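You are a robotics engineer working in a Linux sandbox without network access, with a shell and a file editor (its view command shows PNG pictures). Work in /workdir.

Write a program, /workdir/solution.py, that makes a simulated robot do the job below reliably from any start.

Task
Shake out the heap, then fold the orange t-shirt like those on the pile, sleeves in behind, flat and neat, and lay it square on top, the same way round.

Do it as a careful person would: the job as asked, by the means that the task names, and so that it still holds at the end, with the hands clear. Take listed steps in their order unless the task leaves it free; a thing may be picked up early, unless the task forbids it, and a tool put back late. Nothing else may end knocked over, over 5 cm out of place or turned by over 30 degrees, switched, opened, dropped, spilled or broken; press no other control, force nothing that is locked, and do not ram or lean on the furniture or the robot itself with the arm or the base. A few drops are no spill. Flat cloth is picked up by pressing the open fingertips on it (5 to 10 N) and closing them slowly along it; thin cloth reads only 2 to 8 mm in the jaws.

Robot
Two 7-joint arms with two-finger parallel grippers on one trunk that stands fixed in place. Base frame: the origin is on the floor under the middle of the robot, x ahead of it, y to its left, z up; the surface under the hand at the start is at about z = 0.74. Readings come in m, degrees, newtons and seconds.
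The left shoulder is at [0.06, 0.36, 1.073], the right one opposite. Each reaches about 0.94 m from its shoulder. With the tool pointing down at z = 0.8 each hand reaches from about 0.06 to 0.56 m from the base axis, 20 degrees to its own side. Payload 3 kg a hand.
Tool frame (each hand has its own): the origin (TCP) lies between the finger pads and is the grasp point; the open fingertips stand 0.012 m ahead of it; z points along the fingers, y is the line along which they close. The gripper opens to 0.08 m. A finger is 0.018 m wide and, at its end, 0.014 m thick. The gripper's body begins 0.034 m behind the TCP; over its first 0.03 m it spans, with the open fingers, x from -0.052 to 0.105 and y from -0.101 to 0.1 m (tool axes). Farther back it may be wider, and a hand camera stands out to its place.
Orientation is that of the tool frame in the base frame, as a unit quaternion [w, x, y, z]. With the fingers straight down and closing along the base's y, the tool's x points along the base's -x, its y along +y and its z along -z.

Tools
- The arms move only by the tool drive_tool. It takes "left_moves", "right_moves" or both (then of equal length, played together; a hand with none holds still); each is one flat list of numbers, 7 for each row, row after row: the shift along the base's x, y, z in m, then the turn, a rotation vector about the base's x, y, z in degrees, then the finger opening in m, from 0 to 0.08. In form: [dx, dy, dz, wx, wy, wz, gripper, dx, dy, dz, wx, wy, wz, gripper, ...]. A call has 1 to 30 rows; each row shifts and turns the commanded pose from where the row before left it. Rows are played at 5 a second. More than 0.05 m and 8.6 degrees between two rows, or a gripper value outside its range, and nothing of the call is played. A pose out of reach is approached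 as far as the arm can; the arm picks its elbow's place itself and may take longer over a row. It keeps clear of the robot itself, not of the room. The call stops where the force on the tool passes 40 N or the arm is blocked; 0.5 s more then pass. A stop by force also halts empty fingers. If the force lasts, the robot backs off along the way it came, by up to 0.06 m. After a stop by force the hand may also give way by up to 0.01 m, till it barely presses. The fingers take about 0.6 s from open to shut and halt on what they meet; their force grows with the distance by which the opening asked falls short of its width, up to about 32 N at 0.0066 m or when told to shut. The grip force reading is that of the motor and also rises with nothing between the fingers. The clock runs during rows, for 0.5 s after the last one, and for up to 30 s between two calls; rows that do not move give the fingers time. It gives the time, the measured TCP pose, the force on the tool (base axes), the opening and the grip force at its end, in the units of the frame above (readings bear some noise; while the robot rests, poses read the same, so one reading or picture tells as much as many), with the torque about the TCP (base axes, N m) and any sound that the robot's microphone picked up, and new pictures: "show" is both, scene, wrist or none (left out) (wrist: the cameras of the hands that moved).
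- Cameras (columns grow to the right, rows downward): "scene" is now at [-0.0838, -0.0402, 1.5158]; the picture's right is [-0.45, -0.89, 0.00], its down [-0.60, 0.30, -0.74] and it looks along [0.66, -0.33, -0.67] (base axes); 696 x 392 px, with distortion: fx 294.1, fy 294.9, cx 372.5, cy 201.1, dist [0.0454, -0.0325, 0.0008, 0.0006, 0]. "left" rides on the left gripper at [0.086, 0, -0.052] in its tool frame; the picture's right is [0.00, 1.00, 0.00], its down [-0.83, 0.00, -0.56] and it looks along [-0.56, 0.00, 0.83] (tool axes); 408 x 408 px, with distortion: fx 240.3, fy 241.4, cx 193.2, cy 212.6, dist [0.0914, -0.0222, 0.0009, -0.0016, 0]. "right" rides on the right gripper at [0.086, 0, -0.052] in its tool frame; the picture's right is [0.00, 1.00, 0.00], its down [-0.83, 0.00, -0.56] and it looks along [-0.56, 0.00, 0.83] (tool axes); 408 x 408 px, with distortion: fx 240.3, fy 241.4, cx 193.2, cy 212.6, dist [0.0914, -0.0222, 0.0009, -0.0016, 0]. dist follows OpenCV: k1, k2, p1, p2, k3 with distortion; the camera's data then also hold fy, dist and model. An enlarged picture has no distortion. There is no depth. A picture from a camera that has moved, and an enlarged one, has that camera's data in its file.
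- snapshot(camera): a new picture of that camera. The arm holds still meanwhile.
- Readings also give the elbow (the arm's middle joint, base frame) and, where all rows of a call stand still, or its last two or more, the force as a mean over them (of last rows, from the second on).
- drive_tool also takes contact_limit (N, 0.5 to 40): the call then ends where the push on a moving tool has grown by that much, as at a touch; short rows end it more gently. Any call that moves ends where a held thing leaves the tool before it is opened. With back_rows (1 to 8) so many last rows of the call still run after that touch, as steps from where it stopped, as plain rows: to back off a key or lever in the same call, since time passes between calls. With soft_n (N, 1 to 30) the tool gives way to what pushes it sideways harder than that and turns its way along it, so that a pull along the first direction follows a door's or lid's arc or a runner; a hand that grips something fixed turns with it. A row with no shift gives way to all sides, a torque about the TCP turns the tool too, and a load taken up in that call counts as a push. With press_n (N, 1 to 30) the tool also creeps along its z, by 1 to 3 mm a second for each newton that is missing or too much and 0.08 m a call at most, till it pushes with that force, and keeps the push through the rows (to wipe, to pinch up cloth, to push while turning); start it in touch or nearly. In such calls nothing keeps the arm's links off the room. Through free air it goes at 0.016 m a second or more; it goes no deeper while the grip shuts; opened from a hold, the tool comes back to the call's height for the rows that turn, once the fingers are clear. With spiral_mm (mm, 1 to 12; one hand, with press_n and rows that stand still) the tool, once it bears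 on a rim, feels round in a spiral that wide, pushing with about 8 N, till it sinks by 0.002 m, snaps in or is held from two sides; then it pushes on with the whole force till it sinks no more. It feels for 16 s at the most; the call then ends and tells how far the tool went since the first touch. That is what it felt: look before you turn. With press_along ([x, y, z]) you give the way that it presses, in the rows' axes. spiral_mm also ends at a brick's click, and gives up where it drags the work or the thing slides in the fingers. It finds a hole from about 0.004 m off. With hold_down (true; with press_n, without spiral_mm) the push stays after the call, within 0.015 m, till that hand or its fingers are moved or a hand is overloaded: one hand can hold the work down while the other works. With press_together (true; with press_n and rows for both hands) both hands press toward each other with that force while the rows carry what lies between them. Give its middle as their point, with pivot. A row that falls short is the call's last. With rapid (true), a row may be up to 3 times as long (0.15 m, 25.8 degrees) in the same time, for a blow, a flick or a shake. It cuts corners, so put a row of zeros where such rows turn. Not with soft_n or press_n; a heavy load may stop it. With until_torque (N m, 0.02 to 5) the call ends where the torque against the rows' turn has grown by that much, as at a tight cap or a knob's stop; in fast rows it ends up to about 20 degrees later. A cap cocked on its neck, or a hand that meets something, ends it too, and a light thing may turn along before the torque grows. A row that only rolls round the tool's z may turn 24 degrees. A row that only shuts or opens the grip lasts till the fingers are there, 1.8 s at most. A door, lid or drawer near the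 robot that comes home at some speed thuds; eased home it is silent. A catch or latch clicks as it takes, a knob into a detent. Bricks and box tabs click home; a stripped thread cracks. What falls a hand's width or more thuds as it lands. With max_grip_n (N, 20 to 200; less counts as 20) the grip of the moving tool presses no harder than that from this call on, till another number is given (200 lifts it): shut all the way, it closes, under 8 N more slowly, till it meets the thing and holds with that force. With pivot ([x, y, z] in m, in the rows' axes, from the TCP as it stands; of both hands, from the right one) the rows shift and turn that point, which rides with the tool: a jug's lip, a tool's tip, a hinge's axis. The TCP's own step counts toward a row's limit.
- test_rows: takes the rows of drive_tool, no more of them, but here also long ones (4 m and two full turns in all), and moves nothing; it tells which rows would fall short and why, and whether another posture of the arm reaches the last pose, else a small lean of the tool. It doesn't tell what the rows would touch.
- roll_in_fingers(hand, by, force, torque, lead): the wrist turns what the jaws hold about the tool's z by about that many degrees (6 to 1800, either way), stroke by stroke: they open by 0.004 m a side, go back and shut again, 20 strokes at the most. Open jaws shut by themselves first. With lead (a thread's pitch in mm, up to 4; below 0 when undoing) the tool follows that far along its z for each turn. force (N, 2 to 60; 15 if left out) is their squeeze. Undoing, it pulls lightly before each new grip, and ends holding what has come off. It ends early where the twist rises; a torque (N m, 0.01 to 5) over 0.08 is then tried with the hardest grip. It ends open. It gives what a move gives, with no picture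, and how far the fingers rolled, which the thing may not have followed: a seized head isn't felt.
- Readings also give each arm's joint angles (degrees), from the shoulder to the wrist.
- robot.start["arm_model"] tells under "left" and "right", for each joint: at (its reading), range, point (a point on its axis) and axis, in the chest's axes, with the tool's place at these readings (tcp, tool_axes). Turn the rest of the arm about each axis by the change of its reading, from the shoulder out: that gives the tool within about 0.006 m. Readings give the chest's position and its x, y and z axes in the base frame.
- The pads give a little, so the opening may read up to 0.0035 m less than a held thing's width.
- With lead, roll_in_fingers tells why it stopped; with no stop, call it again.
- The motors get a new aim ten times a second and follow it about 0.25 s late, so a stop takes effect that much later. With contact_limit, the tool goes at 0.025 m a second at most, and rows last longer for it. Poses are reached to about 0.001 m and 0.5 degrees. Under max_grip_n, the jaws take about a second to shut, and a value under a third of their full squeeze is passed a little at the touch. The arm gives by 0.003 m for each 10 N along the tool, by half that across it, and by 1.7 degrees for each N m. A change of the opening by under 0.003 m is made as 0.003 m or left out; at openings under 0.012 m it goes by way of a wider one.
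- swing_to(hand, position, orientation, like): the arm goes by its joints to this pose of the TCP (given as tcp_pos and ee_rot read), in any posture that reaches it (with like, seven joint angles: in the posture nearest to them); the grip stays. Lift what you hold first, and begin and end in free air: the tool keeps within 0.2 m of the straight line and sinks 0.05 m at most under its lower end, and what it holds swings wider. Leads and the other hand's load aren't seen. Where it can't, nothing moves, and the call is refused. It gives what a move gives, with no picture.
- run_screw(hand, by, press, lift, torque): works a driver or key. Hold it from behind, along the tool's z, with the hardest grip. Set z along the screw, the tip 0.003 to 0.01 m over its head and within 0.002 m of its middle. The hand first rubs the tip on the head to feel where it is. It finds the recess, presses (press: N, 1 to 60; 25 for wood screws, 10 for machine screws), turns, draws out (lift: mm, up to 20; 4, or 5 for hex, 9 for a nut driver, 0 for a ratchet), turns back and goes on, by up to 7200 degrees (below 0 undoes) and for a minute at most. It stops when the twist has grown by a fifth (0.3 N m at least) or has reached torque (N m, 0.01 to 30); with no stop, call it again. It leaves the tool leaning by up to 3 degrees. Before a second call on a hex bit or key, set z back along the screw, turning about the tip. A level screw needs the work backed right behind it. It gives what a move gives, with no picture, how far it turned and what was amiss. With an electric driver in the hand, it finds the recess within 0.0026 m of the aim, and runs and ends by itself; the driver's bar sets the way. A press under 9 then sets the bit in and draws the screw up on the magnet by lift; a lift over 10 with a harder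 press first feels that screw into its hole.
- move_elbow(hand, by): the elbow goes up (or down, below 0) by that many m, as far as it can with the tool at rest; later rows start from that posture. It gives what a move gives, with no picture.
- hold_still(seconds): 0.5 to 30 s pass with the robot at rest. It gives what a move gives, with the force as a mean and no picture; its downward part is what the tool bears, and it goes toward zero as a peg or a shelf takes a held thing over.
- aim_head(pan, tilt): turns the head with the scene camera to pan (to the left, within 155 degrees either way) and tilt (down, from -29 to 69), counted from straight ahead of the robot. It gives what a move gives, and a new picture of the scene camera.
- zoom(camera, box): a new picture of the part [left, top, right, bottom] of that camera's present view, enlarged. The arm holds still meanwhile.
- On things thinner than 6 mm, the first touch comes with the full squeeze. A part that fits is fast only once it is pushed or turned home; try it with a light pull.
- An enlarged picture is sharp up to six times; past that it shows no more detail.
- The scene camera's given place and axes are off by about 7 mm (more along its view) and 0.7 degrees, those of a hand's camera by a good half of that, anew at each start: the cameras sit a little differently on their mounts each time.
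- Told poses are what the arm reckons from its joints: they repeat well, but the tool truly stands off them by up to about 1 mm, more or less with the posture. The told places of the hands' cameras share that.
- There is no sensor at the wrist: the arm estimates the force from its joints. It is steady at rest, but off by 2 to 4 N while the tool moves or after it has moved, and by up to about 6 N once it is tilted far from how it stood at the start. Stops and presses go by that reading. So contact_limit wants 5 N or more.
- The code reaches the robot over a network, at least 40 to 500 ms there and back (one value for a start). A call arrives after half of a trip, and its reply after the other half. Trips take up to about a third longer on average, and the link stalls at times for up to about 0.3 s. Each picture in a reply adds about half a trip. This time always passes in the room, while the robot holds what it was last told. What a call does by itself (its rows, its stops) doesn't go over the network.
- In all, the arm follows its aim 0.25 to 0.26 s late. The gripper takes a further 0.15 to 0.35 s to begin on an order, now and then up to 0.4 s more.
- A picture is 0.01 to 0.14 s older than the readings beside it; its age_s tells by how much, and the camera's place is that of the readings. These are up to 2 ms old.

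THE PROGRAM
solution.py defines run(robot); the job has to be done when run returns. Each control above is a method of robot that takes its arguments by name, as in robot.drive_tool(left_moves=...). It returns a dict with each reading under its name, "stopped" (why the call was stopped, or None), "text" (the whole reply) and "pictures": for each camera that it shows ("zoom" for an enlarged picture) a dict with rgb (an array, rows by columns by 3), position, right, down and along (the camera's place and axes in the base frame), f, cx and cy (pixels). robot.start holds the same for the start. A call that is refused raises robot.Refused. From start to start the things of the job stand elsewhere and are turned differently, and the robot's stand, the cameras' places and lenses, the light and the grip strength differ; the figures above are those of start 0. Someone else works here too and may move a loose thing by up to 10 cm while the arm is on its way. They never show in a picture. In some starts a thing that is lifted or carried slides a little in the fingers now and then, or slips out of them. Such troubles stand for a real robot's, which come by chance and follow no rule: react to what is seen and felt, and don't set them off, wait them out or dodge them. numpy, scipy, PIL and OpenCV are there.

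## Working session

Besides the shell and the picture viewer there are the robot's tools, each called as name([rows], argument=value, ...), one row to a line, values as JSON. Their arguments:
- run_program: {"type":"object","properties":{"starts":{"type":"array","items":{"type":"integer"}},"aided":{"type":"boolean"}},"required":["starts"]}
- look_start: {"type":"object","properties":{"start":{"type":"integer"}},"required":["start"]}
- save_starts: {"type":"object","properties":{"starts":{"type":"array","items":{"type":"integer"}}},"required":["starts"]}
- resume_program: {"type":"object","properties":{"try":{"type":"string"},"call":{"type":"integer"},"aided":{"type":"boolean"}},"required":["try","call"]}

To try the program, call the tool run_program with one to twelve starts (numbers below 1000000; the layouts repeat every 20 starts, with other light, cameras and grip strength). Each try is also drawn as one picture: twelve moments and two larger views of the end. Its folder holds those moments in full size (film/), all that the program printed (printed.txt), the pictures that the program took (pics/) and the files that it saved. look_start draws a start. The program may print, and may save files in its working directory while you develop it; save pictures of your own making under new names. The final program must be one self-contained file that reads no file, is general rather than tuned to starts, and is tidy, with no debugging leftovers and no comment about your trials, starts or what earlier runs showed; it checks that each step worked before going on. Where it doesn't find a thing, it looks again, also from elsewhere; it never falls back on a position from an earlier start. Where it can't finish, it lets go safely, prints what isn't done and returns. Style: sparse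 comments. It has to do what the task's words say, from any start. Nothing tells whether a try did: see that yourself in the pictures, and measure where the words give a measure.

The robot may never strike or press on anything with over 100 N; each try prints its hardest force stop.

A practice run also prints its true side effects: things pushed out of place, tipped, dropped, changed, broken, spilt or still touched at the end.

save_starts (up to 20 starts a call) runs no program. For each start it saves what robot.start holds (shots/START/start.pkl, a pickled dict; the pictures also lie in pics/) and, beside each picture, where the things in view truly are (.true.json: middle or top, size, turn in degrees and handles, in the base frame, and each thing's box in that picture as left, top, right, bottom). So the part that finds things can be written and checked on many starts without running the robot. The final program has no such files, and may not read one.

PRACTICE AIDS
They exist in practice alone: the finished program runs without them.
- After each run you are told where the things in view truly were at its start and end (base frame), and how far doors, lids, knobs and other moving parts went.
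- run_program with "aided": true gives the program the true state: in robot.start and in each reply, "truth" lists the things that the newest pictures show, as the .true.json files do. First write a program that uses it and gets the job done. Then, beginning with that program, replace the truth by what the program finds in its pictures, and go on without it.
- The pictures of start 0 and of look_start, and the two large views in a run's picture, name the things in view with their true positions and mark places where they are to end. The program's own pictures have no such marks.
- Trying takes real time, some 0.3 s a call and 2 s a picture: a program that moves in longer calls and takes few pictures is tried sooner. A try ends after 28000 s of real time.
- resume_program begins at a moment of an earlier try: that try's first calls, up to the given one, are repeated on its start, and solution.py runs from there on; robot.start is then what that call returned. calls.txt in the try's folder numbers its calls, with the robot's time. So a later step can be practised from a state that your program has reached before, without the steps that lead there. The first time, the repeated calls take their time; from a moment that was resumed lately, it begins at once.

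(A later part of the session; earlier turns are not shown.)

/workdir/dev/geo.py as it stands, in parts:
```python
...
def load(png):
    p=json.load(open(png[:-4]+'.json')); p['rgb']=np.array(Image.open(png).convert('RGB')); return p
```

```bash
cd /workdir; ls runs | tail -30; for s in 13 11 17 19 7; do echo "== $s"; grep -v -e joints -e truth runs/022_start$s/log.txt | cut -c1-170 | head -120; done
```

```text
015_start7
016_start1
016_start10
016_start3
016_start7
017_start1
017_start10
017_start12
017_start3
019_start3
020_start14
020_start4
020_start5
020_start6
021_start0
021_start11
021_start13
021_start15
021_start16
021_start2
021_start8
021_start9
022_start10
022_start11
022_start12
022_start13
022_start17
022_start18
022_start19
022_start7
== 13
layout 13
calibration [174, 54, 128, 122, 159, 207] 0.5 0.7397 {'scene': [-0.0001, -0.0037, 0.0103, -0.0089, 0.0065, -0.0099], 'left': [0.0045, 0.0055, -0.0001, 0.005, 0.0013, -0.0
pile [0.5928 0.392 ] 6.38
[11.2] heap: l [0.45, 0.58, 1.04] o=0.0799 r [0.45, -0.579, 1.04] o=0.0799
[25.0] pinched: l [0.45, 0.58, 1.04] o=0.0799 r [0.685, -0.146, 0.78] o=0.0074
hangs 0.518
[35.9] RETRY the shirt is not held by an end: l [0.45, 0.58, 1.04] o=0.0799 r [0.471, 0.052, 1.6] o=0.0068
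hangs 0.522
pile [0.5926 0.3919] 6.46
[57.9] heap: l [0.45, 0.58, 1.04] o=0.0799 r [0.45, -0.58, 1.04] o=0.0796
[73.3] pinched: l [0.45, 0.58, 1.04] o=0.0799 r [0.468, -0.088, 0.754] o=0.007
hangs 0.858
[90.1] tail: l [0.45, 0.58, 1.04] o=0.0799 r [0.691, -0.192, 1.309] o=0.0045
[107.7] pinched: l [0.487, -0.103, 0.755] o=0.0025 r [0.691, -0.192, 1.309] o=0.0045
span 0.613 sag 0.12
span 0.674 sag 0.05
span 0.687 sag 0.04
span 0.697 sag 0.032
[128.1] diagonal: l [0.38, 0.462, 0.815] o=0.0023 r [0.38, -0.236, 0.815] o=0.0045
collar [ 0.643 -0.186] 134 0.0033 badge 0
[137.9] diagonal: l [0.38, 0.255, 0.814] o=0.0023 r [0.38, -0.441, 0.815] o=0.0045
  stopped: stopped in row 6 (right hand): the force on the tool passed its limit at 40 N (the reading
  short right [ 0.778 -0.03   0.76 ] [ 0.5147 -0.3029  0.8821] [1.3, 4.9, 5.7, 145.1, -0.7, 30.8, -62.5]
[141.6] RETRY a hand did not get to the cloth: l [0.38, 0.255, 0.815] o=0.0023 r [0.515, -0.303, 0.882] o=0.0497
  stopped: stopped in row 4 (left hand): the force on the tool passed its limit at 40 N (the readings
  short left [0.38  0.254 1.04 ] [0.3756 0.2562 0.8987] [-10.6, -19.7, 33.7, 166.7, 21.4, 32.6, -87.0]
[145.7] RETRY an arm was stopped on its way: l [0.376, 0.256, 0.899] o=0.0023 r [0.518, -0.34, 0.952] o=0.0796
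  stopped: stopped in row 3 (left hand): the force on the tool passed its limit at 40 N (the readings
  short left [0.376 0.256 1.04 ] [0.3755 0.2563 0.9618] [-7.6, -32.4, 29.2, 164.8, 21.5, 45.9, -87.6]
[150.0] RETRY an arm was stopped on its way: l [0.376, 0.256, 0.962] o=0.0022 r [0.45, -0.58, 1.04] o=0.0796
  stopped: stopped in row 2 (left hand): the force on the tool passed its limit at 40 N (the readings
  stopped: stopped in row 2 (left hand): the force on the tool passed its limit at 40 N (the readings
  short left [0.471 0.053 1.6  ] [0.3772 0.2488 1.0389] [-7.5, -40.0, 26.0, 157.1, 18.8, 61.8, -82.3]
[154.4] RETRY an arm was stopped on its way: l [0.377, 0.249, 1.039] o=0.0023 r [0.45, -0.58, 1.04] o=0.0796
RESULT {'corners': [[-0.753, -0.335], [-0.755, -0.106], [-0.348, 0.111], [-0.101, -0.229]], 'own_corners': [[-0.387, -0.003], [-0.103, -0.23], [-0.372, 0.108], [-0.765, -
== 11
layout 11
calibration [164, 120, 127, 154, 169, 233] 0.34 0.7382 {'scene': [-0.0052, 0.0024, 0.0047, 0.001, 0.0024, -0.0], 'left': [0.0063, -0.0008, 0.0058, 0.0, 0.0004, -0.0051], 
pile [0.5892 0.3693] -4.18
[12.1] heap: l [0.45, 0.58, 1.04] o=0.08 r [0.45, -0.579, 1.04] o=0.08
[24.7] pinched: l [0.449, 0.58, 1.04] o=0.08 r [0.66, -0.207, 0.786] o=0.0097
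hangs 0.474
[36.4] RETRY the shirt is not held by an end: l [0.449, 0.58, 1.04] o=0.08 r [0.472, 0.036, 1.597] o=0.009
hangs 0.474
pile [0.5893 0.3692] -4.17
[59.1] heap: l [0.45, 0.58, 1.038] o=0.08 r [0.45, -0.58, 1.038] o=0.08
[71.7] pinched: l [0.45, 0.58, 1.038] o=0.08 r [0.581, -0.038, 0.754] o=0.0039
hangs 0.85
[88.8] tail: l [0.45, 0.58, 1.038] o=0.08 r [0.693, -0.208, 1.308] o=0.0039
[97.5] pinched: l [0.516, -0.127, 0.755] o=0.0039 r [0.693, -0.208, 1.307] o=0.0039
span 0.602 sag 0.112
span 0.657 sag 0.038
span 0.667 sag 0.028
[116.9] diagonal: l [0.381, 0.446, 0.812] o=0.0035 r [0.382, -0.221, 0.812] o=0.0039
collar [0.697 0.075] 168 0.0046 badge 0
[127.0] diagonal: l [0.381, 0.227, 0.813] o=0.0035 r [0.38, -0.44, 0.812] o=0.0039
  stopped: stopped in row 6 (right hand): the force on the tool passed its limit at 40 N (the reading
  stopped: stopped in row 2 (right hand): the force on the tool passed its limit at 40 N (the reading
[138.0] pinched: l [0.381, 0.228, 0.813] o=0.0035 r [0.751, 0.016, 0.752] o=0.0035
hangs 0.858
[158.1] tail: l [0.45, 0.58, 1.038] o=0.0495 r [0.692, -0.209, 1.308] o=0.0035
[170.2] pinched: l [0.44, 0.015, 0.756] o=0.0066 r [0.692, -0.209, 1.308] o=0.0035
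span 0.663 sag 0.124
span 0.723 sag 0.068
span 0.743 sag 0.04
span 0.753 sag 0.03
[190.4] diagonal: l [0.381, 0.447, 0.812] o=0.0047 r [0.38, -0.307, 0.813] o=0.0035
collar [0.795 0.099] 195 0.0045 badge 0
[200.4] diagonal: l [0.38, 0.314, 0.813] o=0.0047 r [0.38, -0.44, 0.813] o=0.0031
[213.5] pinched: l [0.38, 0.314, 0.814] o=0.0047 r [0.785, -0.117, 0.754] o=0.0035
hangs 0.858
[233.8] tail: l [0.45, 0.58, 1.038] o=0.0503 r [0.692, -0.209, 1.308] o=0.0035
[246.6] pinched: l [0.484, -0.056, 0.755] o=0.0027 r [0.692, -0.209, 1.308] o=0.0035
span 0.626 sag 0.174
span 0.742 sag 0.04
span 0.752 sag 0.032
span 0.759 sag 0.03
[267.3] diagonal: l [0.381, 0.446, 0.812] o=0.0023 r [0.381, -0.314, 0.813] o=0.0031
collar [ 0.662 -0.21 ] 132 0.002 badge 0
[277.4] diagonal: l [0.38, 0.32, 0.813] o=0.0023 r [0.38, -0.44, 0.815] o=0.0031
[287.0] pinched: l [0.38, 0.32, 0.814] o=0.0023 r [0.798, -0.006, 0.755] o=0.0035
hangs 0.858
[307.4] tail: l [0.45, 0.58, 1.038] o=0.0499 r [0.691, -0.21, 1.308] o=0.0031
[319.4] pinched: l [0.484, -0.008, 0.754] o=0.0074 r [0.692, -0.209, 1.308] o=0.0035
span 0.639 sag 0.144
span 0.721 sag 0.064
span 0.739 sag 0.042
span 0.749 sag 0.03
[339.8] diagonal: l [0.382, 0.446, 0.813] o=0.0047 r [0.381, -0.303, 0.814] o=0.0031
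collar [ 0.675 -0.197] 136 0.0018 badge 761
[344.3] shoulder: l [0.381, 0.446, 0.882] o=0.0597 r [0.42, -0.55, 0.939] o=0.0597
collar [ 0.672 -0.192] 134 0.0 0.0014
[359.2] pinched: l [0.76, -0.002, 0.755] o=0.007 r [0.479, -0.272, 0.754] o=0.0078
[374.5] hem: l [0.349, 0.176, 1.028] o=0.0023 r [0.35, -0.214, 1.029] o=0.0031
hem 0.702 skew 0.01
[378.1] halving: l [0.654, 0.176, 0.863] o=0.0023 r [0.654, -0.214, 0.864] o=0.0031
short 0.003
[386.6] halved: l [0.5, 0.55, 0.988] o=0.0355 r [0.399, -0.5, 0.878] o=0.0351
halved: fold 0.396 half 0.37 by hem 0.377 skew -0.002 badge -0.004 turn -0.4
[404.1] pinched: l [0.681, -0.167, 0.759] o=0.0074 r [0.42, -0.159, 0.758] o=0.007
pile [0.5898 0.3691] -4.32
[413.1] face: l [0.704, 0.008, 1.319] o=0.007 r [0.494, -0.168, 1.319] o=0.0066
[426.6] placed: l [0.697, 0.241, 0.813] o=0.0066 r [0.422, 0.261, 0.812] o=0.0062
STACK edges [0.14  0.192 0.144 0.168] print [0.002, -0.026, 3.659] h [0.012 0.022 0.032] bumps 1 None None
STACK edges [0.14  0.19  0.144 0.168] print [0.003, -0.027, 3.358] h [0.014 0.024 0.032] bumps 0 None None
RESULT {'corners': [[-0.128, -0.186], [-0.135, 0.155], [0.133, 0.142], [0.134, -0.189]], 'own_corners': [[0.021, 0.093], [-0.04, 0.107], [0.013, 0.056], [-0.051, 0.011]],
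== 17
layout 17
calibration [95, 106, 138, 127, 174, 207] 0.65 0.7434 {'scene': [-0.0056, -0.0017, 0.0019, -0.0, -0.0007, 0.0098], 'left': [0.0042, -0.005, 0.0014, -0.0043, -0.0008, 0.00
pile [0.5939 0.3552] 3.21
[10.2] heap: l [0.45, 0.58, 1.039] o=0.0799 r [0.449, -0.58, 1.039] o=0.0799
[21.9] pinched: l [0.45, 0.58, 1.039] o=0.0799 r [0.578, -0.298, 0.754] o=0.0048
hangs 0.694
[38.0] tail: l [0.45, 0.58, 1.039] o=0.0799 r [0.692, -0.22, 1.313] o=0.0048
[49.7] pinched: l [0.644, -0.026, 0.755] o=0.0031 r [0.692, -0.219, 1.313] o=0.0048
span 0.604 sag 0.158
span 0.705 sag 0.102
span 0.746 sag 0.056
span 0.76 sag 0.03
[68.5] diagonal: l [0.38, 0.436, 0.818] o=0.0031 r [0.381, -0.324, 0.818] o=0.0048
collar [ 0.662 -0.208] 130 0.0017 badge 904
[73.2] shoulder: l [0.363, 0.442, 0.888] o=0.0598 r [0.42, -0.55, 0.943] o=0.0598
collar [ 0.646 -0.204] 130 0.0052 0.0019
[87.0] pinched: l [0.751, -0.017, 0.754] o=0.002 r [0.444, -0.275, 0.754] o=0.0071
[101.5] hem: l [0.35, 0.165, 1.033] o=0.002 r [0.349, -0.224, 1.034] o=0.0031
hem 0.694 skew 0.0
[105.5] halving: l [0.646, 0.166, 0.868] o=0.002 r [0.646, -0.226, 0.869] o=0.0031
short 0.001
[114.5] halved: l [0.5, 0.55, 0.993] o=0.0354 r [0.4, -0.5, 0.884] o=0.0354
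halved: fold 0.388 half 0.366 by hem 0.377 skew -0.002 badge -0.006 turn 1.5
[129.5] pinched: l [0.675, -0.178, 0.758] o=0.0082 r [0.412, -0.175, 0.76] o=0.0078
pile [0.5944 0.3547] 3.04
[137.9] face: l [0.706, 0.008, 1.325] o=0.0078 r [0.494, -0.169, 1.324] o=0.0068
[150.8] placed: l [0.719, 0.242, 0.816] o=0.0075 r [0.441, 0.226, 0.817] o=0.0048
STACK edges [0.144 0.176 0.138 0.19 ] print [0.006, -0.005, -3.745] h [0.014 0.022 0.034] bumps 2 None None
STACK edges [0.144 0.176 0.138 0.192] print [0.006, -0.005, -2.702] h [0.01  0.022 0.03 ] bumps 1 None None
STACK edges [0.144 0.176 0.138 0.192] print [0.006, -0.005, -2.882] h [0.01  0.022 0.03 ] bumps 1 None None
[211.5] RETRY forced: l [0.351, 0.8, 1.043] o=0.0296 r [0.45, -0.58, 1.043] o=0.0347
[229.9] pinched: l [0.71, 0.441, 0.8] o=0.0003 r [0.45, -0.58, 1.043] o=0.0796
[250.7] pinched: l [0.642, 0.398, 0.802] o=0.0027 r [0.45, -0.58, 1.043] o=0.0796
hangs 0.82
pile [0.5941 0.3551] 3.14
[279.3] heap: l [0.451, 0.58, 1.044] o=0.0796 r [0.45, -0.58, 1.043] o=0.0796
[289.4] pinched: l [0.451, 0.579, 1.043] o=0.0796 r [0.555, -0.099, 0.754] o=0.0037
hangs 0.822
[304.6] tail: l [0.451, 0.58, 1.043] o=0.0796 r [0.692, -0.22, 1.314] o=0.0034
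[312.8] pinched: l [0.536, -0.095, 0.757] o=0.0054 r [0.691, -0.22, 1.314] o=0.0034
span 0.604 sag 0.044
span 0.616 sag 0.034
span 0.625 sag 0.026
[331.1] diagonal: l [0.381, 0.436, 0.818] o=0.0048 r [0.381, -0.19, 0.819] o=0.0031
collar [0.364 0.086] -2 0.0054 badge 0
[340.8] diagonal: l [0.381, 0.183, 0.818] o=0.0048 r [0.381, -0.442, 0.818] o=0.0031
[348.6] pinched: l [0.381, 0.182, 0.818] o=0.0048 r [0.633, 0.056, 0.754] o=0.0031
hangs 0.858
[367.4] tail: l [0.45, 0.58, 1.043] o=0.0496 r [0.691, -0.219, 1.313] o=0.0027
  stopped: stopped in row 7 (left hand): the force on the tool passed its limit at 40 N (the readings
[376.1] pinched: l [0.477, -0.114, 0.753] o=0.0037 r [0.691, -0.219, 1.313] o=0.0027
span 0.618 sag 0.12
span 0.679 sag 0.04
span 0.689 sag 0.032
span 0.696 sag 0.024
[395.1] diagonal: l [0.381, 0.436, 0.818] o=0.0037 r [0.381, -0.262, 0.818] o=0.0027
collar [0.828 0.067] 176 0.0045 badge 0
[404.7] diagonal: l [0.38, 0.255, 0.819] o=0.0037 r [0.381, -0.443, 0.818] o=0.0027
[422.3] pinched: l [0.38, 0.255, 0.819] o=0.0037 r [0.794, -0.232, 0.754] o=0.0034
hangs 0.858
[441.2] tail: l [0.45, 0.58, 1.043] o=0.0496 r [0.692, -0.22, 1.313] o=0.0031
[453.1] pinched: l [0.477, -0.058, 0.755] o=0.0088 r [0.692, -0.22, 1.313] o=0.0031
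span 0.631 sag 0.104
span 0.677 sag 0.034
span 0.685 sag 0.026
[471.7] diagonal: l [0.38, 0.435, 0.82] o=0.0048 r [0.38, -0.25, 0.82] o=0.0031
collar [0.721 0.078] 193 0.0046 badge 0
[481.5] diagonal: l [0.38, 0.243, 0.818] o=0.0048 r [0.38, -0.442, 0.82] o=0.0031
[489.3] pinched: l [0.38, 0.243, 0.819] o=0.0048 r [0.742, -0.211, 0.753] o=0.0034
hangs 0.816
[508.1] tail: l [0.45, 0.58, 1.044] o=0.05 r [0.692, -0.22, 1.313] o=0.0031
[520.4] pinched: l [0.566, -0.007, 0.756] o=0.0041 r [0.691, -0.219, 1.313] o=0.0031
span 0.622 sag 0.118
span 0.68 sag 0.074
span 0.704 sag 0.062
span 0.722 sag 0.016
[540.4] diagonal: l [0.381, 0.435, 0.819] o=0.0037 r [0.38, -0.287, 0.819] o=0.0031
collar [0.74  0.016] 173 0.0049 badge 0
[550.3] diagonal: l [0.38, 0.28, 0.819] o=0.0037 r [0.38, -0.443, 0.819] o=0.0027
[569.6] pinched: l [0.381, 0.28, 0.818] o=0.0037 r [0.733, -0.191, 0.754] o=0.0027
hangs 0.828
[588.4] tail: l [0.45, 0.581, 1.044] o=0.0496 r [0.692, -0.22, 1.314] o=0.0027
[595.4] pinched: l [0.565, 0.016, 0.754] o=0.0037 r [0.692, -0.22, 1.314] o=0.0027
span 0.63 sag 0.102
span 0.674 sag 0.066
span 0.695 sag 0.04
span 0.704 sag 0.03
[613.9] diagonal: l [0.381, 0.434, 0.818] o=0.0034 r [0.38, -0.27, 0.819] o=0.0027
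collar [0.733 0.082] 206 0.0057 badge 0
[623.5] diagonal: l [0.38, 0.263, 0.818] o=0.0034 r [0.38, -0.442, 0.818] o=0.0027
[632.7] pinched: l [0.38, 0.263, 0.819] o=0.0034 r [0.787, -0.251, 0.753] o=0.0034
[638.3] RETRY the shirt did not come open: l [0.45, 0.579, 1.044] o=0.0503 r [0.786, -0.252, 0.761] o=0.0034
hangs 0.858
pile [0.594  0.3549] 3.11
[665.8] heap: l [0.45, 0.579, 1.044] o=0.0799 r [0.45, -0.58, 1.044] o=0.0796
[676.1] pinched: l [0.45, 0.579, 1.044] o=0.0799 r [0.496, -0.059, 0.755] o=0.0054
hangs 0.782
[691.8] tail: l [0.45, 0.579, 1.043] o=0.0799 r [0.692, -0.219, 1.314] o=0.0051
[699.6] pinched: l [0.574, -0.054, 0.756] o=0.0031 r [0.692, -0.219, 1.313] o=0.0051
span 0.605 sag 0.114
span 0.661 sag 0.084
span 0.692 sag 0.052
span 0.706 sag 0.038
[718.3] diagonal: l [0.381, 0.435, 0.817] o=0.0027 r [0.381, -0.272, 0.818] o=0.0051
collar [0.513 0.223] 272 0.0057 badge 0
[727.7] diagonal: l [0.38, 0.264, 0.818] o=0.0027 r [0.38, -0.442, 0.819] o=0.0048
[742.2] pinched: l [0.38, 0.264, 0.818] o=0.0027 r [0.661, -0.048, 0.753] o=0.0024
hangs 0.858
[761.8] tail: l [0.45, 0.579, 1.044] o=0.0503 r [0.692, -0.22, 1.313] o=0.0024
[774.5] pinched: l [0.484, 0.009, 0.755] o=0.0037 r [0.692, -0.219, 1.313] o=0.0024
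span 0.649 sag 0.102
span 0.692 sag 0.07
span 0.714 sag 0.034
span 0.722 sag 0.028
[793.8] diagonal: l [0.381, 0.435, 0.819] o=0.0034 r [0.38, -0.287, 0.818] o=0.0024
collar [0.566 0.226] -87 0.0053 badge 0
[803.8] diagonal: l [0.381, 0.28, 0.819] o=0.0034 r [0.38, -0.442, 0.818] o=0.0024
[819.9] pinched: l [0.381, 0.28, 0.818] o=0.0034 r [0.778, -0.163, 0.753] o=0.0034
hangs 0.788
[839.6] tail: l [0.45, 0.58, 1.044] o=0.0496 r [0.692, -0.22, 1.313] o=0.0034
== 19
layout 19
calibration [96, 38, 114, 122, 162, 185] 0.26 0.7401 {'scene': [0.0101, -0.0001, 0.0015, 0.0049, 0.0026, 0.0041], 'left': [0.0016, -0.0013, 0.0046, 0.0019, -0.0001, -0.00
pile [0.5918 0.3428] 5.35
[12.7] heap: l [0.451, 0.579, 1.04] o=0.08 r [0.451, -0.58, 1.041] o=0.08
[30.4] pinched: l [0.451, 0.58, 1.04] o=0.08 r [0.579, -0.298, 0.754] o=0.0063
hangs 0.666
[43.4] RETRY the shirt is not held by an end: l [0.451, 0.58, 1.04] o=0.08 r [0.469, 0.006, 1.599] o=0.0061
hangs 0.662
pile [0.5919 0.3429] 5.52
[68.5] heap: l [0.45, 0.58, 1.04] o=0.08 r [0.45, -0.58, 1.04] o=0.08
  stopped: stopped in row 7 (right hand): the force on the tool passed its limit at 40 N (the reading
[82.8] pinched: l [0.45, 0.58, 1.04] o=0.08 r [0.497, -0.002, 0.752] o=0.0036
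hangs 0.824
[101.4] tail: l [0.45, 0.58, 1.04] o=0.08 r [0.69, -0.24, 1.31] o=0.0034
[111.0] pinched: l [0.509, -0.144, 0.756] o=0.0071 r [0.69, -0.24, 1.31] o=0.0034
span 0.606 sag 0.014
span 0.606 sag 0.016
[131.0] diagonal: l [0.378, 0.418, 0.814] o=0.0065 r [0.378, -0.191, 0.814] o=0.0034
collar [0.838 0.091] 175 0.0052 badge 0
[142.7] diagonal: l [0.378, 0.167, 0.815] o=0.0063 r [0.379, -0.44, 0.814] o=0.0034
[152.2] pinched: l [0.378, 0.167, 0.815] o=0.0063 r [0.803, -0.026, 0.755] o=0.0025
hangs 0.834
[174.6] tail: l [0.451, 0.579, 1.04] o=0.0496 r [0.69, -0.239, 1.31] o=0.0025
[188.5] pinched: l [0.498, -0.124, 0.756] o=0.0046 r [0.689, -0.239, 1.31] o=0.0025
span 0.613 sag 0.056
span 0.629 sag 0.044
span 0.641 sag 0.036
span 0.65 sag 0.032
[211.1] diagonal: l [0.38, 0.417, 0.815] o=0.0042 r [0.38, -0.235, 0.816] o=0.0025
collar [0.74  0.061] 190 0.0079 badge 0
[222.0] diagonal: l [0.378, 0.211, 0.815] o=0.0042 r [0.378, -0.44, 0.815] o=0.0023
  stopped: stopped in row 7 (right hand): the force on the tool passed its limit at 40 N (the reading
[232.6] pinched: l [0.378, 0.211, 0.815] o=0.0042 r [0.753, -0.247, 0.752] o=0.0029
hangs 0.838
[256.2] tail: l [0.451, 0.579, 1.04] o=0.05 r [0.69, -0.24, 1.31] o=0.0029
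[265.4] pinched: l [0.498, -0.151, 0.757] o=0.004 r [0.69, -0.239, 1.31] o=0.0029
span 0.608 sag 0.034
span 0.617 sag 0.03
span 0.624 sag 0.024
[287.2] diagonal: l [0.379, 0.417, 0.815] o=0.0036 r [0.378, -0.209, 0.815] o=0.0029
collar [ 0.621 -0.066] 139 0.0034 badge 0
[298.1] diagonal: l [0.379, 0.185, 0.815] o=0.0036 r [0.379, -0.44, 0.814] o=0.0029
[308.2] pinched: l [0.379, 0.185, 0.816] o=0.0036 r [0.713, -0.057, 0.754] o=0.0034
hangs 0.798
[331.4] tail: l [0.451, 0.579, 1.04] o=0.0502 r [0.69, -0.239, 1.311] o=0.0034
[345.7] pinched: l [0.54, -0.053, 0.754] o=0.0038 r [0.69, -0.238, 1.311] o=0.0034
span 0.618 sag 0.116
span 0.675 sag 0.084
span 0.705 sag 0.06
span 0.722 sag 0.05
[370.9] diagonal: l [0.379, 0.416, 0.816] o=0.0029 r [0.38, -0.306, 0.816] o=0.0029
collar [ 0.715 -0.192] 137 0.0014 badge 0
[381.8] diagonal: l [0.379, 0.282, 0.815] o=0.0029 r [0.378, -0.44, 0.815] o=0.0029
[392.0] pinched: l [0.379, 0.282, 0.815] o=0.0029 r [0.802, -0.015, 0.757] o=0.0023
hangs 0.81
[413.9] tail: l [0.45, 0.58, 1.041] o=0.0502 r [0.689, -0.24, 1.31] o=0.0023
[432.6] pinched: l [0.562, -0.049, 0.754] o=0.0034 r [0.689, -0.24, 1.31] o=0.0023
span 0.614 sag 0.13
span 0.684 sag 0.06
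span 0.702 sag 0.046
span 0.713 sag 0.036
[456.0] diagonal: l [0.38, 0.416, 0.814] o=0.0034 r [0.379, -0.299, 0.815] o=0.0021
collar [ 0.685 -0.225] 136 0.0026 badge 588
[462.5] shoulder: l [0.356, 0.425, 0.884] o=0.0598 r [0.42, -0.55, 0.941] o=0.0601
collar [ 0.739 -0.096] 157 -0.001 0.0032
[477.8] pinched: l [0.745, 0.112, 0.755] o=0.0059 r [0.593, -0.243, 0.755] o=0.0073
[494.7] hem: l [0.348, 0.16, 1.029] o=0.0036 r [0.349, -0.23, 1.029] o=0.0021
hem 0.674 skew 0.02
[498.5] halving: l [0.625, 0.16, 0.865] o=0.0036 r [0.626, -0.23, 0.866] o=0.0021
short -0.009
[507.6] halved: l [0.5, 0.55, 0.99] o=0.0355 r [0.4, -0.5, 0.88] o=0.0351
halved: fold 0.378 half 0.325 by hem 0.387 skew 0.008 badge -0.058 turn -25.9
[507.6] RETRY the halves do not lie square: l [0.5, 0.55, 0.99] o=0.0355 r [0.4, -0.5, 0.88] o=0.0351
[514.6] heap: l [0.45, 0.58, 1.041] o=0.08 r [0.45, -0.58, 1.04] o=0.08
[527.0] pinched: l [0.45, 0.58, 1.04] o=0.08 r [0.434, -0.319, 0.757] o=0.0044
hangs 0.786
[544.9] tail: l [0.45, 0.58, 1.04] o=0.08 r [0.69, -0.24, 1.309] o=0.0042
[558.4] pinched: l [0.526, -0.126, 0.755] o=0.0065 r [0.69, -0.24, 1.31] o=0.0042
span 0.604 sag 0.148
span 0.694 sag 0.074
span 0.718 sag 0.03
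span 0.725 sag 0.022
[585.0] diagonal: l [0.379, 0.416, 0.816] o=0.0044 r [0.379, -0.309, 0.816] o=0.0042
collar [ 0.629 -0.166] 139 0.0012 badge 904
[590.6] shoulder: l [0.379, 0.416, 0.886] o=0.0598 r [0.42, -0.55, 0.94] o=0.0598
collar [ 0.632 -0.167] 140 -0.0013 0.0012
[602.2] pinched: l [0.698, 0.03, 0.755] o=0.0023 r [0.45, -0.268, 0.756] o=0.0027
[617.7] hem: l [0.347, 0.16, 1.031] o=0.0021 r [0.347, -0.229, 1.03] o=0.0025
hem 0.71 skew 0.004
[631.6] hem: l [0.347, 0.16, 1.03] o=0.0021 r [0.347, -0.23, 1.031] o=0.0025
hem 0.688 skew 0.004
[636.3] halving: l [0.64, 0.16, 0.866] o=0.0021 r [0.64, -0.228, 0.865] o=0.0025
short 0.001
[645.8] halved: l [0.5, 0.55, 0.99] o=0.0353 r [0.4, -0.5, 0.88] o=0.0355
halved: fold 0.382 half 0.365 by hem 0.377 skew -0.002 badge 0.014 turn -2.6
[659.9] pinched: l [0.67, -0.176, 0.759] o=0.008 r [0.407, -0.164, 0.758] o=0.0086
pile [0.5919 0.3427] 5.4
[670.0] face: l [0.705, 0.008, 1.321] o=0.0078 r [0.494, -0.168, 1.321] o=0.0078
[683.8] placed: l [0.721, 0.236, 0.815] o=0.0076 r [0.444, 0.208, 0.815] o=0.0067
STACK edges [0.146 0.18  0.142 0.172] print [0.007, -0.022, -3.527] h [0.014 0.024 0.052] bumps 4 None the shirt does not lie flat
STACK edges [0.148 0.18  0.142 0.172] print [0.007, -0.022, -3.201] h [0.012 0.022 0.038] bumps 1 None None
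STACK edges [0.148 0.181 0.142 0.172] print [0.007, -0.023, -2.864] h [0.012 0.022 0.036] bumps 1 None None
RESULT {'corners': [[0.131, -0.157], [-0.132, -0.183], [-0.14, 0.151], [0.123, 0.148]], 'own_corners': [[0.032, 0.105], [-0.097, 0.114], [0.025, 0.049], [-0.045, 0.026]],
== 7
layout 7
calibration [114, 45, 106, 138, 199, 223] 0.25 0.739 {'scene': [-0.0038, -0.0036, -0.0111, -0.0077, -0.0023, 0.0115], 'left': [0.0028, -0.0013, -0.0032, -0.0105, 0.0009, 
pile [0.5863 0.3341] 3.85
[12.2] heap: l [0.45, 0.58, 1.04] o=0.08 r [0.449, -0.58, 1.04] o=0.08
[28.2] pinched: l [0.45, 0.58, 1.04] o=0.08 r [0.714, -0.082, 0.755] o=0.0044
hangs 0.858
[44.5] tail: l [0.45, 0.58, 1.04] o=0.08 r [0.692, -0.243, 1.31] o=0.0042
  stopped: stopped in row 7 (left hand): the force on the tool passed its limit at 40 N (the readings
[54.5] pinched: l [0.461, -0.13, 0.752] o=0.0042 r [0.692, -0.243, 1.31] o=0.0042
span 0.625 sag 0.152
span 0.716 sag 0.044
span 0.727 sag 0.032
span 0.734 sag 0.026
[76.7] diagonal: l [0.381, 0.413, 0.813] o=0.004 r [0.38, -0.324, 0.814] o=0.0036
collar [ 0.652 -0.229] 134 0.002 badge 885
[81.2] shoulder: l [0.381, 0.413, 0.883] o=0.0601 r [0.42, -0.55, 0.939] o=0.0603
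collar [ 0.653 -0.226] 134 -0.0008 0.0019
[96.0] pinched: l [0.741, -0.036, 0.755] o=0.0032 r [0.46, -0.304, 0.754] o=0.0029
[111.0] hem: l [0.348, 0.16, 1.029] o=0.0029 r [0.348, -0.229, 1.03] o=0.0027
hem 0.696 skew 0.006
[114.7] halving: l [0.648, 0.16, 0.864] o=0.0029 r [0.648, -0.23, 0.865] o=0.0027
short -0.007
[123.5] RETRY forced: l [0.5, 0.55, 0.989] o=0.0349 r [0.4, -0.5, 0.879] o=0.0349
[130.0] heap: l [0.45, 0.58, 1.039] o=0.08 r [0.45, -0.58, 1.039] o=0.0796
[144.8] pinched: l [0.45, 0.58, 1.039] o=0.08 r [0.675, -0.252, 0.754] o=0.0029
hangs 0.846
[162.1] tail: l [0.45, 0.58, 1.039] o=0.08 r [0.692, -0.243, 1.309] o=0.0025
[175.3] pinched: l [0.503, -0.089, 0.754] o=0.004 r [0.692, -0.243, 1.309] o=0.0025
span 0.62 sag 0.15
span 0.71 sag 0.062
span 0.727 sag 0.032
span 0.735 sag 0.026
[197.0] diagonal: l [0.381, 0.412, 0.813] o=0.004 r [0.38, -0.323, 0.814] o=0.0023
collar [ 0.534 -0.272] 126 0.0027 badge 0
[207.1] diagonal: l [0.38, 0.295, 0.813] o=0.0038 r [0.381, -0.44, 0.815] o=0.0023
[230.8] pinched: l [0.38, 0.295, 0.814] o=0.0038 r [0.721, -0.058, 0.754] o=0.0034
hangs 0.83
[251.2] tail: l [0.45, 0.58, 1.039] o=0.0502 r [0.692, -0.244, 1.309] o=0.0034
[264.2] pinched: l [0.52, 0.009, 0.757] o=0.0036 r [0.692, -0.243, 1.309] o=0.0034
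span 0.646 sag 0.09
span 0.681 sag 0.058
span 0.698 sag 0.046
span 0.709 sag 0.036
[286.6] diagonal: l [0.381, 0.412, 0.814] o=0.0034 r [0.381, -0.297, 0.812] o=0.0034
collar [ 0.707 -0.175] 136 0.0016 badge 0
[297.5] diagonal: l [0.381, 0.27, 0.814] o=0.0034 r [0.38, -0.441, 0.814] o=0.0034
[313.6] pinched: l [0.38, 0.27, 0.814] o=0.0034 r [0.817, -0.047, 0.755] o=0.0023
hangs 0.858
[335.7] tail: l [0.451, 0.579, 1.039] o=0.0498 r [0.692, -0.244, 1.309] o=0.0023
[345.0] pinched: l [0.486, -0.052, 0.754] o=0.0038 r [0.692, -0.243, 1.309] o=0.0023
span 0.635 sag 0.132
span 0.705 sag 0.076
span 0.73 sag 0.036
span 0.738 sag 0.028
[368.3] diagonal: l [0.381, 0.412, 0.814] o=0.0038 r [0.381, -0.325, 0.814] o=0.0023
collar [ 0.615 -0.251] 131 0.0018 badge 0
[378.4] diagonal: l [0.38, 0.298, 0.815] o=0.0038 r [0.381, -0.44, 0.814] o=0.0023
[392.1] pinched: l [0.38, 0.299, 0.815] o=0.0038 r [0.773, -0.005, 0.754] o=0.0034
hangs 0.858
[413.8] tail: l [0.45, 0.579, 1.039] o=0.0498 r [0.692, -0.243, 1.308] o=0.0034
[432.0] pinched: l [0.546, -0.02, 0.755] o=0.0078 r [0.692, -0.243, 1.308] o=0.0034
span 0.629 sag 0.062
span 0.648 sag 0.048
span 0.661 sag 0.04
span 0.671 sag 0.034
[453.8] diagonal: l [0.38, 0.414, 0.813] o=0.0073 r [0.381, -0.259, 0.814] o=0.0034
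collar [ 0.717 -0.162] 133 0.0013 badge 0
[464.1] diagonal: l [0.38, 0.231, 0.814] o=0.0073 r [0.379, -0.439, 0.815] o=0.0034
[473.4] pinched: l [0.38, 0.232, 0.814] o=0.0073 r [0.801, -0.122, 0.752] o=0.0
[475.8] RETRY the pinch caught nothing: l [0.38, 0.232, 0.814] o=0.0073 r [0.8, -0.124, 0.785] o=0.0498
hangs 0.744
pile [0.5862 0.334 ] 3.88
[509.3] heap: l [0.45, 0.58, 1.039] o=0.0796 r [0.45, -0.58, 1.039] o=0.0798
[522.3] pinched: l [0.45, 0.58, 1.039] o=0.0796 r [0.528, -0.078, 0.754] o=0.0034
hangs 0.798
[538.9] tail: l [0.45, 0.58, 1.039] o=0.0796 r [0.691, -0.243, 1.309] o=0.0034
[557.5] pinched: l [0.562, -0.133, 0.758] o=0.0078 r [0.691, -0.243, 1.309] o=0.0034
span 0.595 sag 0.03
span 0.603 sag 0.026
[578.4] diagonal: l [0.38, 0.412, 0.815] o=0.0069 r [0.38, -0.191, 0.813] o=0.0034
collar [0.368 0.033] 0 0.0052 badge 0
[589.4] diagonal: l [0.38, 0.164, 0.813] o=0.0044 r [0.38, -0.44, 0.814] o=0.0034
[604.0] pinched: l [0.38, 0.164, 0.814] o=0.0044 r [0.771, -0.14, 0.754] o=0.0034
hangs 0.858
[625.2] tail: l [0.45, 0.579, 1.039] o=0.0498 r [0.691, -0.243, 1.308] o=0.0034
[643.1] pinched: l [0.479, -0.04, 0.754] o=0.0042 r [0.691, -0.243, 1.309] o=0.0034
span 0.642 sag 0.164
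span 0.744 sag 0.066
span 0.763 sag 0.042
span 0.773 sag 0.038
[665.3] diagonal: l [0.381, 0.413, 0.813] o=0.004 r [0.381, -0.361, 0.814] o=0.0034
collar [0.803 0.027] 185 0.0048 badge 0
[675.4] diagonal: l [0.38, 0.334, 0.814] o=0.004 r [0.38, -0.441, 0.814] o=0.0034
[686.1] pinched: l [0.38, 0.334, 0.814] o=0.004 r [0.79, -0.127, 0.754] o=0.0023
hangs 0.822
[707.0] tail: l [0.45, 0.58, 1.039] o=0.0498 r [0.691, -0.244, 1.309] o=0.0023
[720.6] pinched: l [0.542, -0.107, 0.754] o=0.0038 r [0.691, -0.244, 1.309] o=0.0023
span 0.605 sag 0.064
span 0.626 sag 0.028
[739.5] diagonal: l [0.381, 0.412, 0.814] o=0.0038 r [0.38, -0.215, 0.814] o=0.0023
collar [0.838 0.164] 187 0.0059 badge 0
[750.8] diagonal: l [0.38, 0.187, 0.814] o=0.0038 r [0.38, -0.44, 0.814] o=0.0023
[768.6] pinched: l [0.38, 0.187, 0.815] o=0.0038 r [0.836, -0.095, 0.756] o=0.0021
hangs 0.816
[791.3] tail: l [0.45, 0.579, 1.039] o=0.0498 r [0.691, -0.245, 1.309] o=0.0019
[803.0] pinched: l [0.476, -0.194, 0.756] o=0.004 r [0.691, -0.245, 1.308] o=0.0019
span 0.611 sag 0.024
span 0.611 sag 0.024
[821.0] diagonal: l [0.381, 0.413, 0.813] o=0.004 r [0.38, -0.2, 0.813] o=0.0019
collar [0.661 0.21 ] -88 0.0047 badge 0
[831.3] diagonal: l [0.381, 0.171, 0.814] o=0.0038 r [0.38, -0.44, 0.815] o=0.0019
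[851.6] pinched: l [0.381, 0.172, 0.814] o=0.0038 r [0.81, -0.13, 0.755] o=0.0021
hangs 0.772
[872.9] tail: l [0.45, 0.58, 1.039] o=0.0504 r [0.691, -0.243, 1.309] o=0.0021
[880.2] pinched: l [0.558, -0.017, 0.755] o=0.0036 r [0.691, -0.243, 1.309] o=0.0021
span 0.628 sag 0.13
span 0.697 sag 0.058
span 0.713 sag 0.046
span 0.725 sag 0.04
[901.4] diagonal: l [0.38, 0.412, 0.814] o=0.0034 r [0.38, -0.314, 0.815] o=0.0021
```

```bash
cd /workdir; grep -n -A3 RETRY runs/022_start13/log.txt | cut -c1-220 | head -40; sed -n '/\[137.9\]/,+3p' runs/022_start13/log.txt | cut -c1-200; python3 - <<'E'
import pickle
s=pickle.load(open('shots/1/start.pkl','rb'))
for j in s['arm_model']['left']['joints'] if 'joints' in s['arm_model']['left'] else s['arm_model']['left'].items(): print(j)
E
grep -n "" runs/022_start13/calls.txt | sed -n 70,100p | cut -c1-260
```

```text
11:[35.9] RETRY the shirt is not held by an end: l [0.45, 0.58, 1.04] o=0.0799 r [0.471, 0.052, 1.6] o=0.0068
12-      joints [-13, -16, -16, 140, -5, 55, -25] [25, -5, 18, 67, 3, 61, -1] force [1.0, -0.8, -0.9] [-0.3, -1.4, -1.4]
13-      truth [[0.494, -0.008, 1.204], [0.496, 0.047, 1.344], [0.536, 0.113, 1.304], [0.392, 0.042, 1.151]] neck [0.437, 0.134, 1.27] open 0.09 top 1.634
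14-hangs 0.522
--
42:[141.6] RETRY a hand did not get to the cloth: l [0.38, 0.255, 0.815] o=0.0023 r [0.515, -0.303, 0.882] o=0.0497
43-      joints [-18, 4, 34, 166, -12, 11, -63] [1, 5, 6, 145, -1, 31, -62] force [0.9, 0.7, -0.4] [-0.1, -1.3, -1.3]
44-      truth [[0.669, -0.078, 0.764], [0.38, 0.27, 0.814], [0.782, -0.044, 0.743], [0.383, -0.411, 0.78]] neck [0.623, -0.382, 0.741] open 0.55 top 0.814
45-  stopped: stopped in row 4 (left hand): the force on the tool passed its limit at 40 N (the readings
--
47:[145.7] RETRY an arm was stopped on its way: l [0.376, 0.256, 0.899] o=0.0023 r [0.518, -0.34, 0.952] o=0.0796
48-      joints [-11, -20, 34, 167, 21, 33, -87] [-1, -5, 4, 144, 0, 41, -59] force [1.4, -0.4, -0.5] [-0.2, 0.0, 0.2]
49-      truth [[0.66, -0.065, 0.76], [0.376, 0.272, 0.897], [0.776, -0.04, 0.745], [0.374, -0.406, 0.779]] neck [0.621, -0.369, 0.742] open 0.54 top 0.897
50-  stopped: stopped in row 3 (left hand): the force on the tool passed its limit at 40 N (the readings
--
52:[150.0] RETRY an arm was stopped on its way: l [0.376, 0.256, 0.962] o=0.0022 r [0.45, -0.58, 1.04] o=0.0796
53-      joints [-8, -32, 29, 165, 22, 46, -88] [-32, -15, 3, 140, 1, 55, -30] force [1.3, -0.1, -0.2] [-0.8, -0.9, -1.0]
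54-      truth [[0.65, -0.04, 0.76], [0.376, 0.272, 0.96], [0.764, -0.013, 0.745], [0.378, -0.402, 0.776]] neck [0.616, -0.344, 0.742] open 0.54 top 0.96
55-  stopped: stopped in row 2 (left hand): the force on the tool passed its limit at 40 N (the readings
--
58:[154.4] RETRY an arm was stopped on its way: l [0.377, 0.249, 1.039] o=0.0023 r [0.45, -0.58, 1.04] o=0.0796
59-      joints [-8, -40, 26, 157, 19, 62, -82] [-32, -15, 3, 140, 1, 55, -30] force [0.6, -1.7, -0.1] [0.3, -0.6, -1.7]
60-      truth [[0.635, 0.001, 0.761], [0.376, 0.264, 1.038], [0.743, 0.029, 0.745], [0.389, -0.402, 0.776]] neck [0.608, -0.304, 0.742] open 0.52 top 1.038
61-RESULT {'corners': [[-0.753, -0.335], [-0.755, -0.106], [-0.348, 0.111], [-0.101, -0.229]], 'own_corners': [[-0.387, -0.003], [-0.103, -0.23], [-0.372, 0.108], [-0.765, -0.292]], 'neck': [-0.689, -0.063]} top 0.259
[137.9] diagonal: l [0.38, 0.255, 0.814] o=0.0023 r [0.38, -0.441, 0.815] o=0.0045
      joints [-18, 4, 33, 166, -12, 11, -63] [-8, 2, -6, 168, 1, 9, -105] force [0.7, -2.0, 0.4] [-0.3, 0.7, 0.3]
      truth [[0.669, -0.078, 0.764], [0.38, 0.27, 0.813], [0.782, -0.044, 0.743], [0.38, -0.444, 0.801]] neck [0.622, -0.382, 0.741] open 0.56 top 0.829
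  stopped: stopped in row 6 (right hand): the force on the tool passed its limit at 40 N (the reading
('at', [8.11, 6.63, 4.81, 110.95, -0.63, 62.5, 13.2])
('range', [[-164.0, 164.0], [-99.0, 99.0], [-164.0, 164.0], [6.0, 174.0], [-164.0, 164.0], [-33.0, 179.0], [-209.0, 119.0]])
('point', [[0.06, 0.36, 0.0], [0.06, 0.36, 0.0], [0.0961, 0.3549, 0.3139], [0.176, 0.3365, 0.3044], [0.5448, 0.2511, 0.1999], [0.5448, 0.2511, 0.1999], [0.6304, 0.2311, 0.0929]])
('axis', [[0.0, 0.0, -1.0], [0.141, 0.99, 0.0], [-0.1143, 0.0163, -0.9933], [0.223, 0.9748, -0.0097], [-0.8633, 0.202, 0.4625], [0.2279, 0.9737, 0.0001], [0.0008, -0.0003, 1.0]])
('slides', [False, False, False, False, False, False, False])
('tcp', [0.6304, 0.2311, -0.0071])
('tool_axes', [[-1.0, -0.0004, 0.0008], [-0.0004, 1.0, 0.0003], [-0.0008, 0.0003, -1.0]])
70:70 141.6 s drive_tool
71:71 143.0 s drive_tool
72:72 144.2 s swing_to
73:73 145.7 s drive_tool
74:74 146.9 s drive_tool
75:75 148.8 s swing_to
76:76 150.0 s drive_tool
77:77 151.2 s drive_tool
78:78 152.1 s swing_to
79:79 153.4 s drive_tool
80:80 154.4 s drive_tool
81:81 155.9 s aim_head
82:82 156.1 s zoom
```

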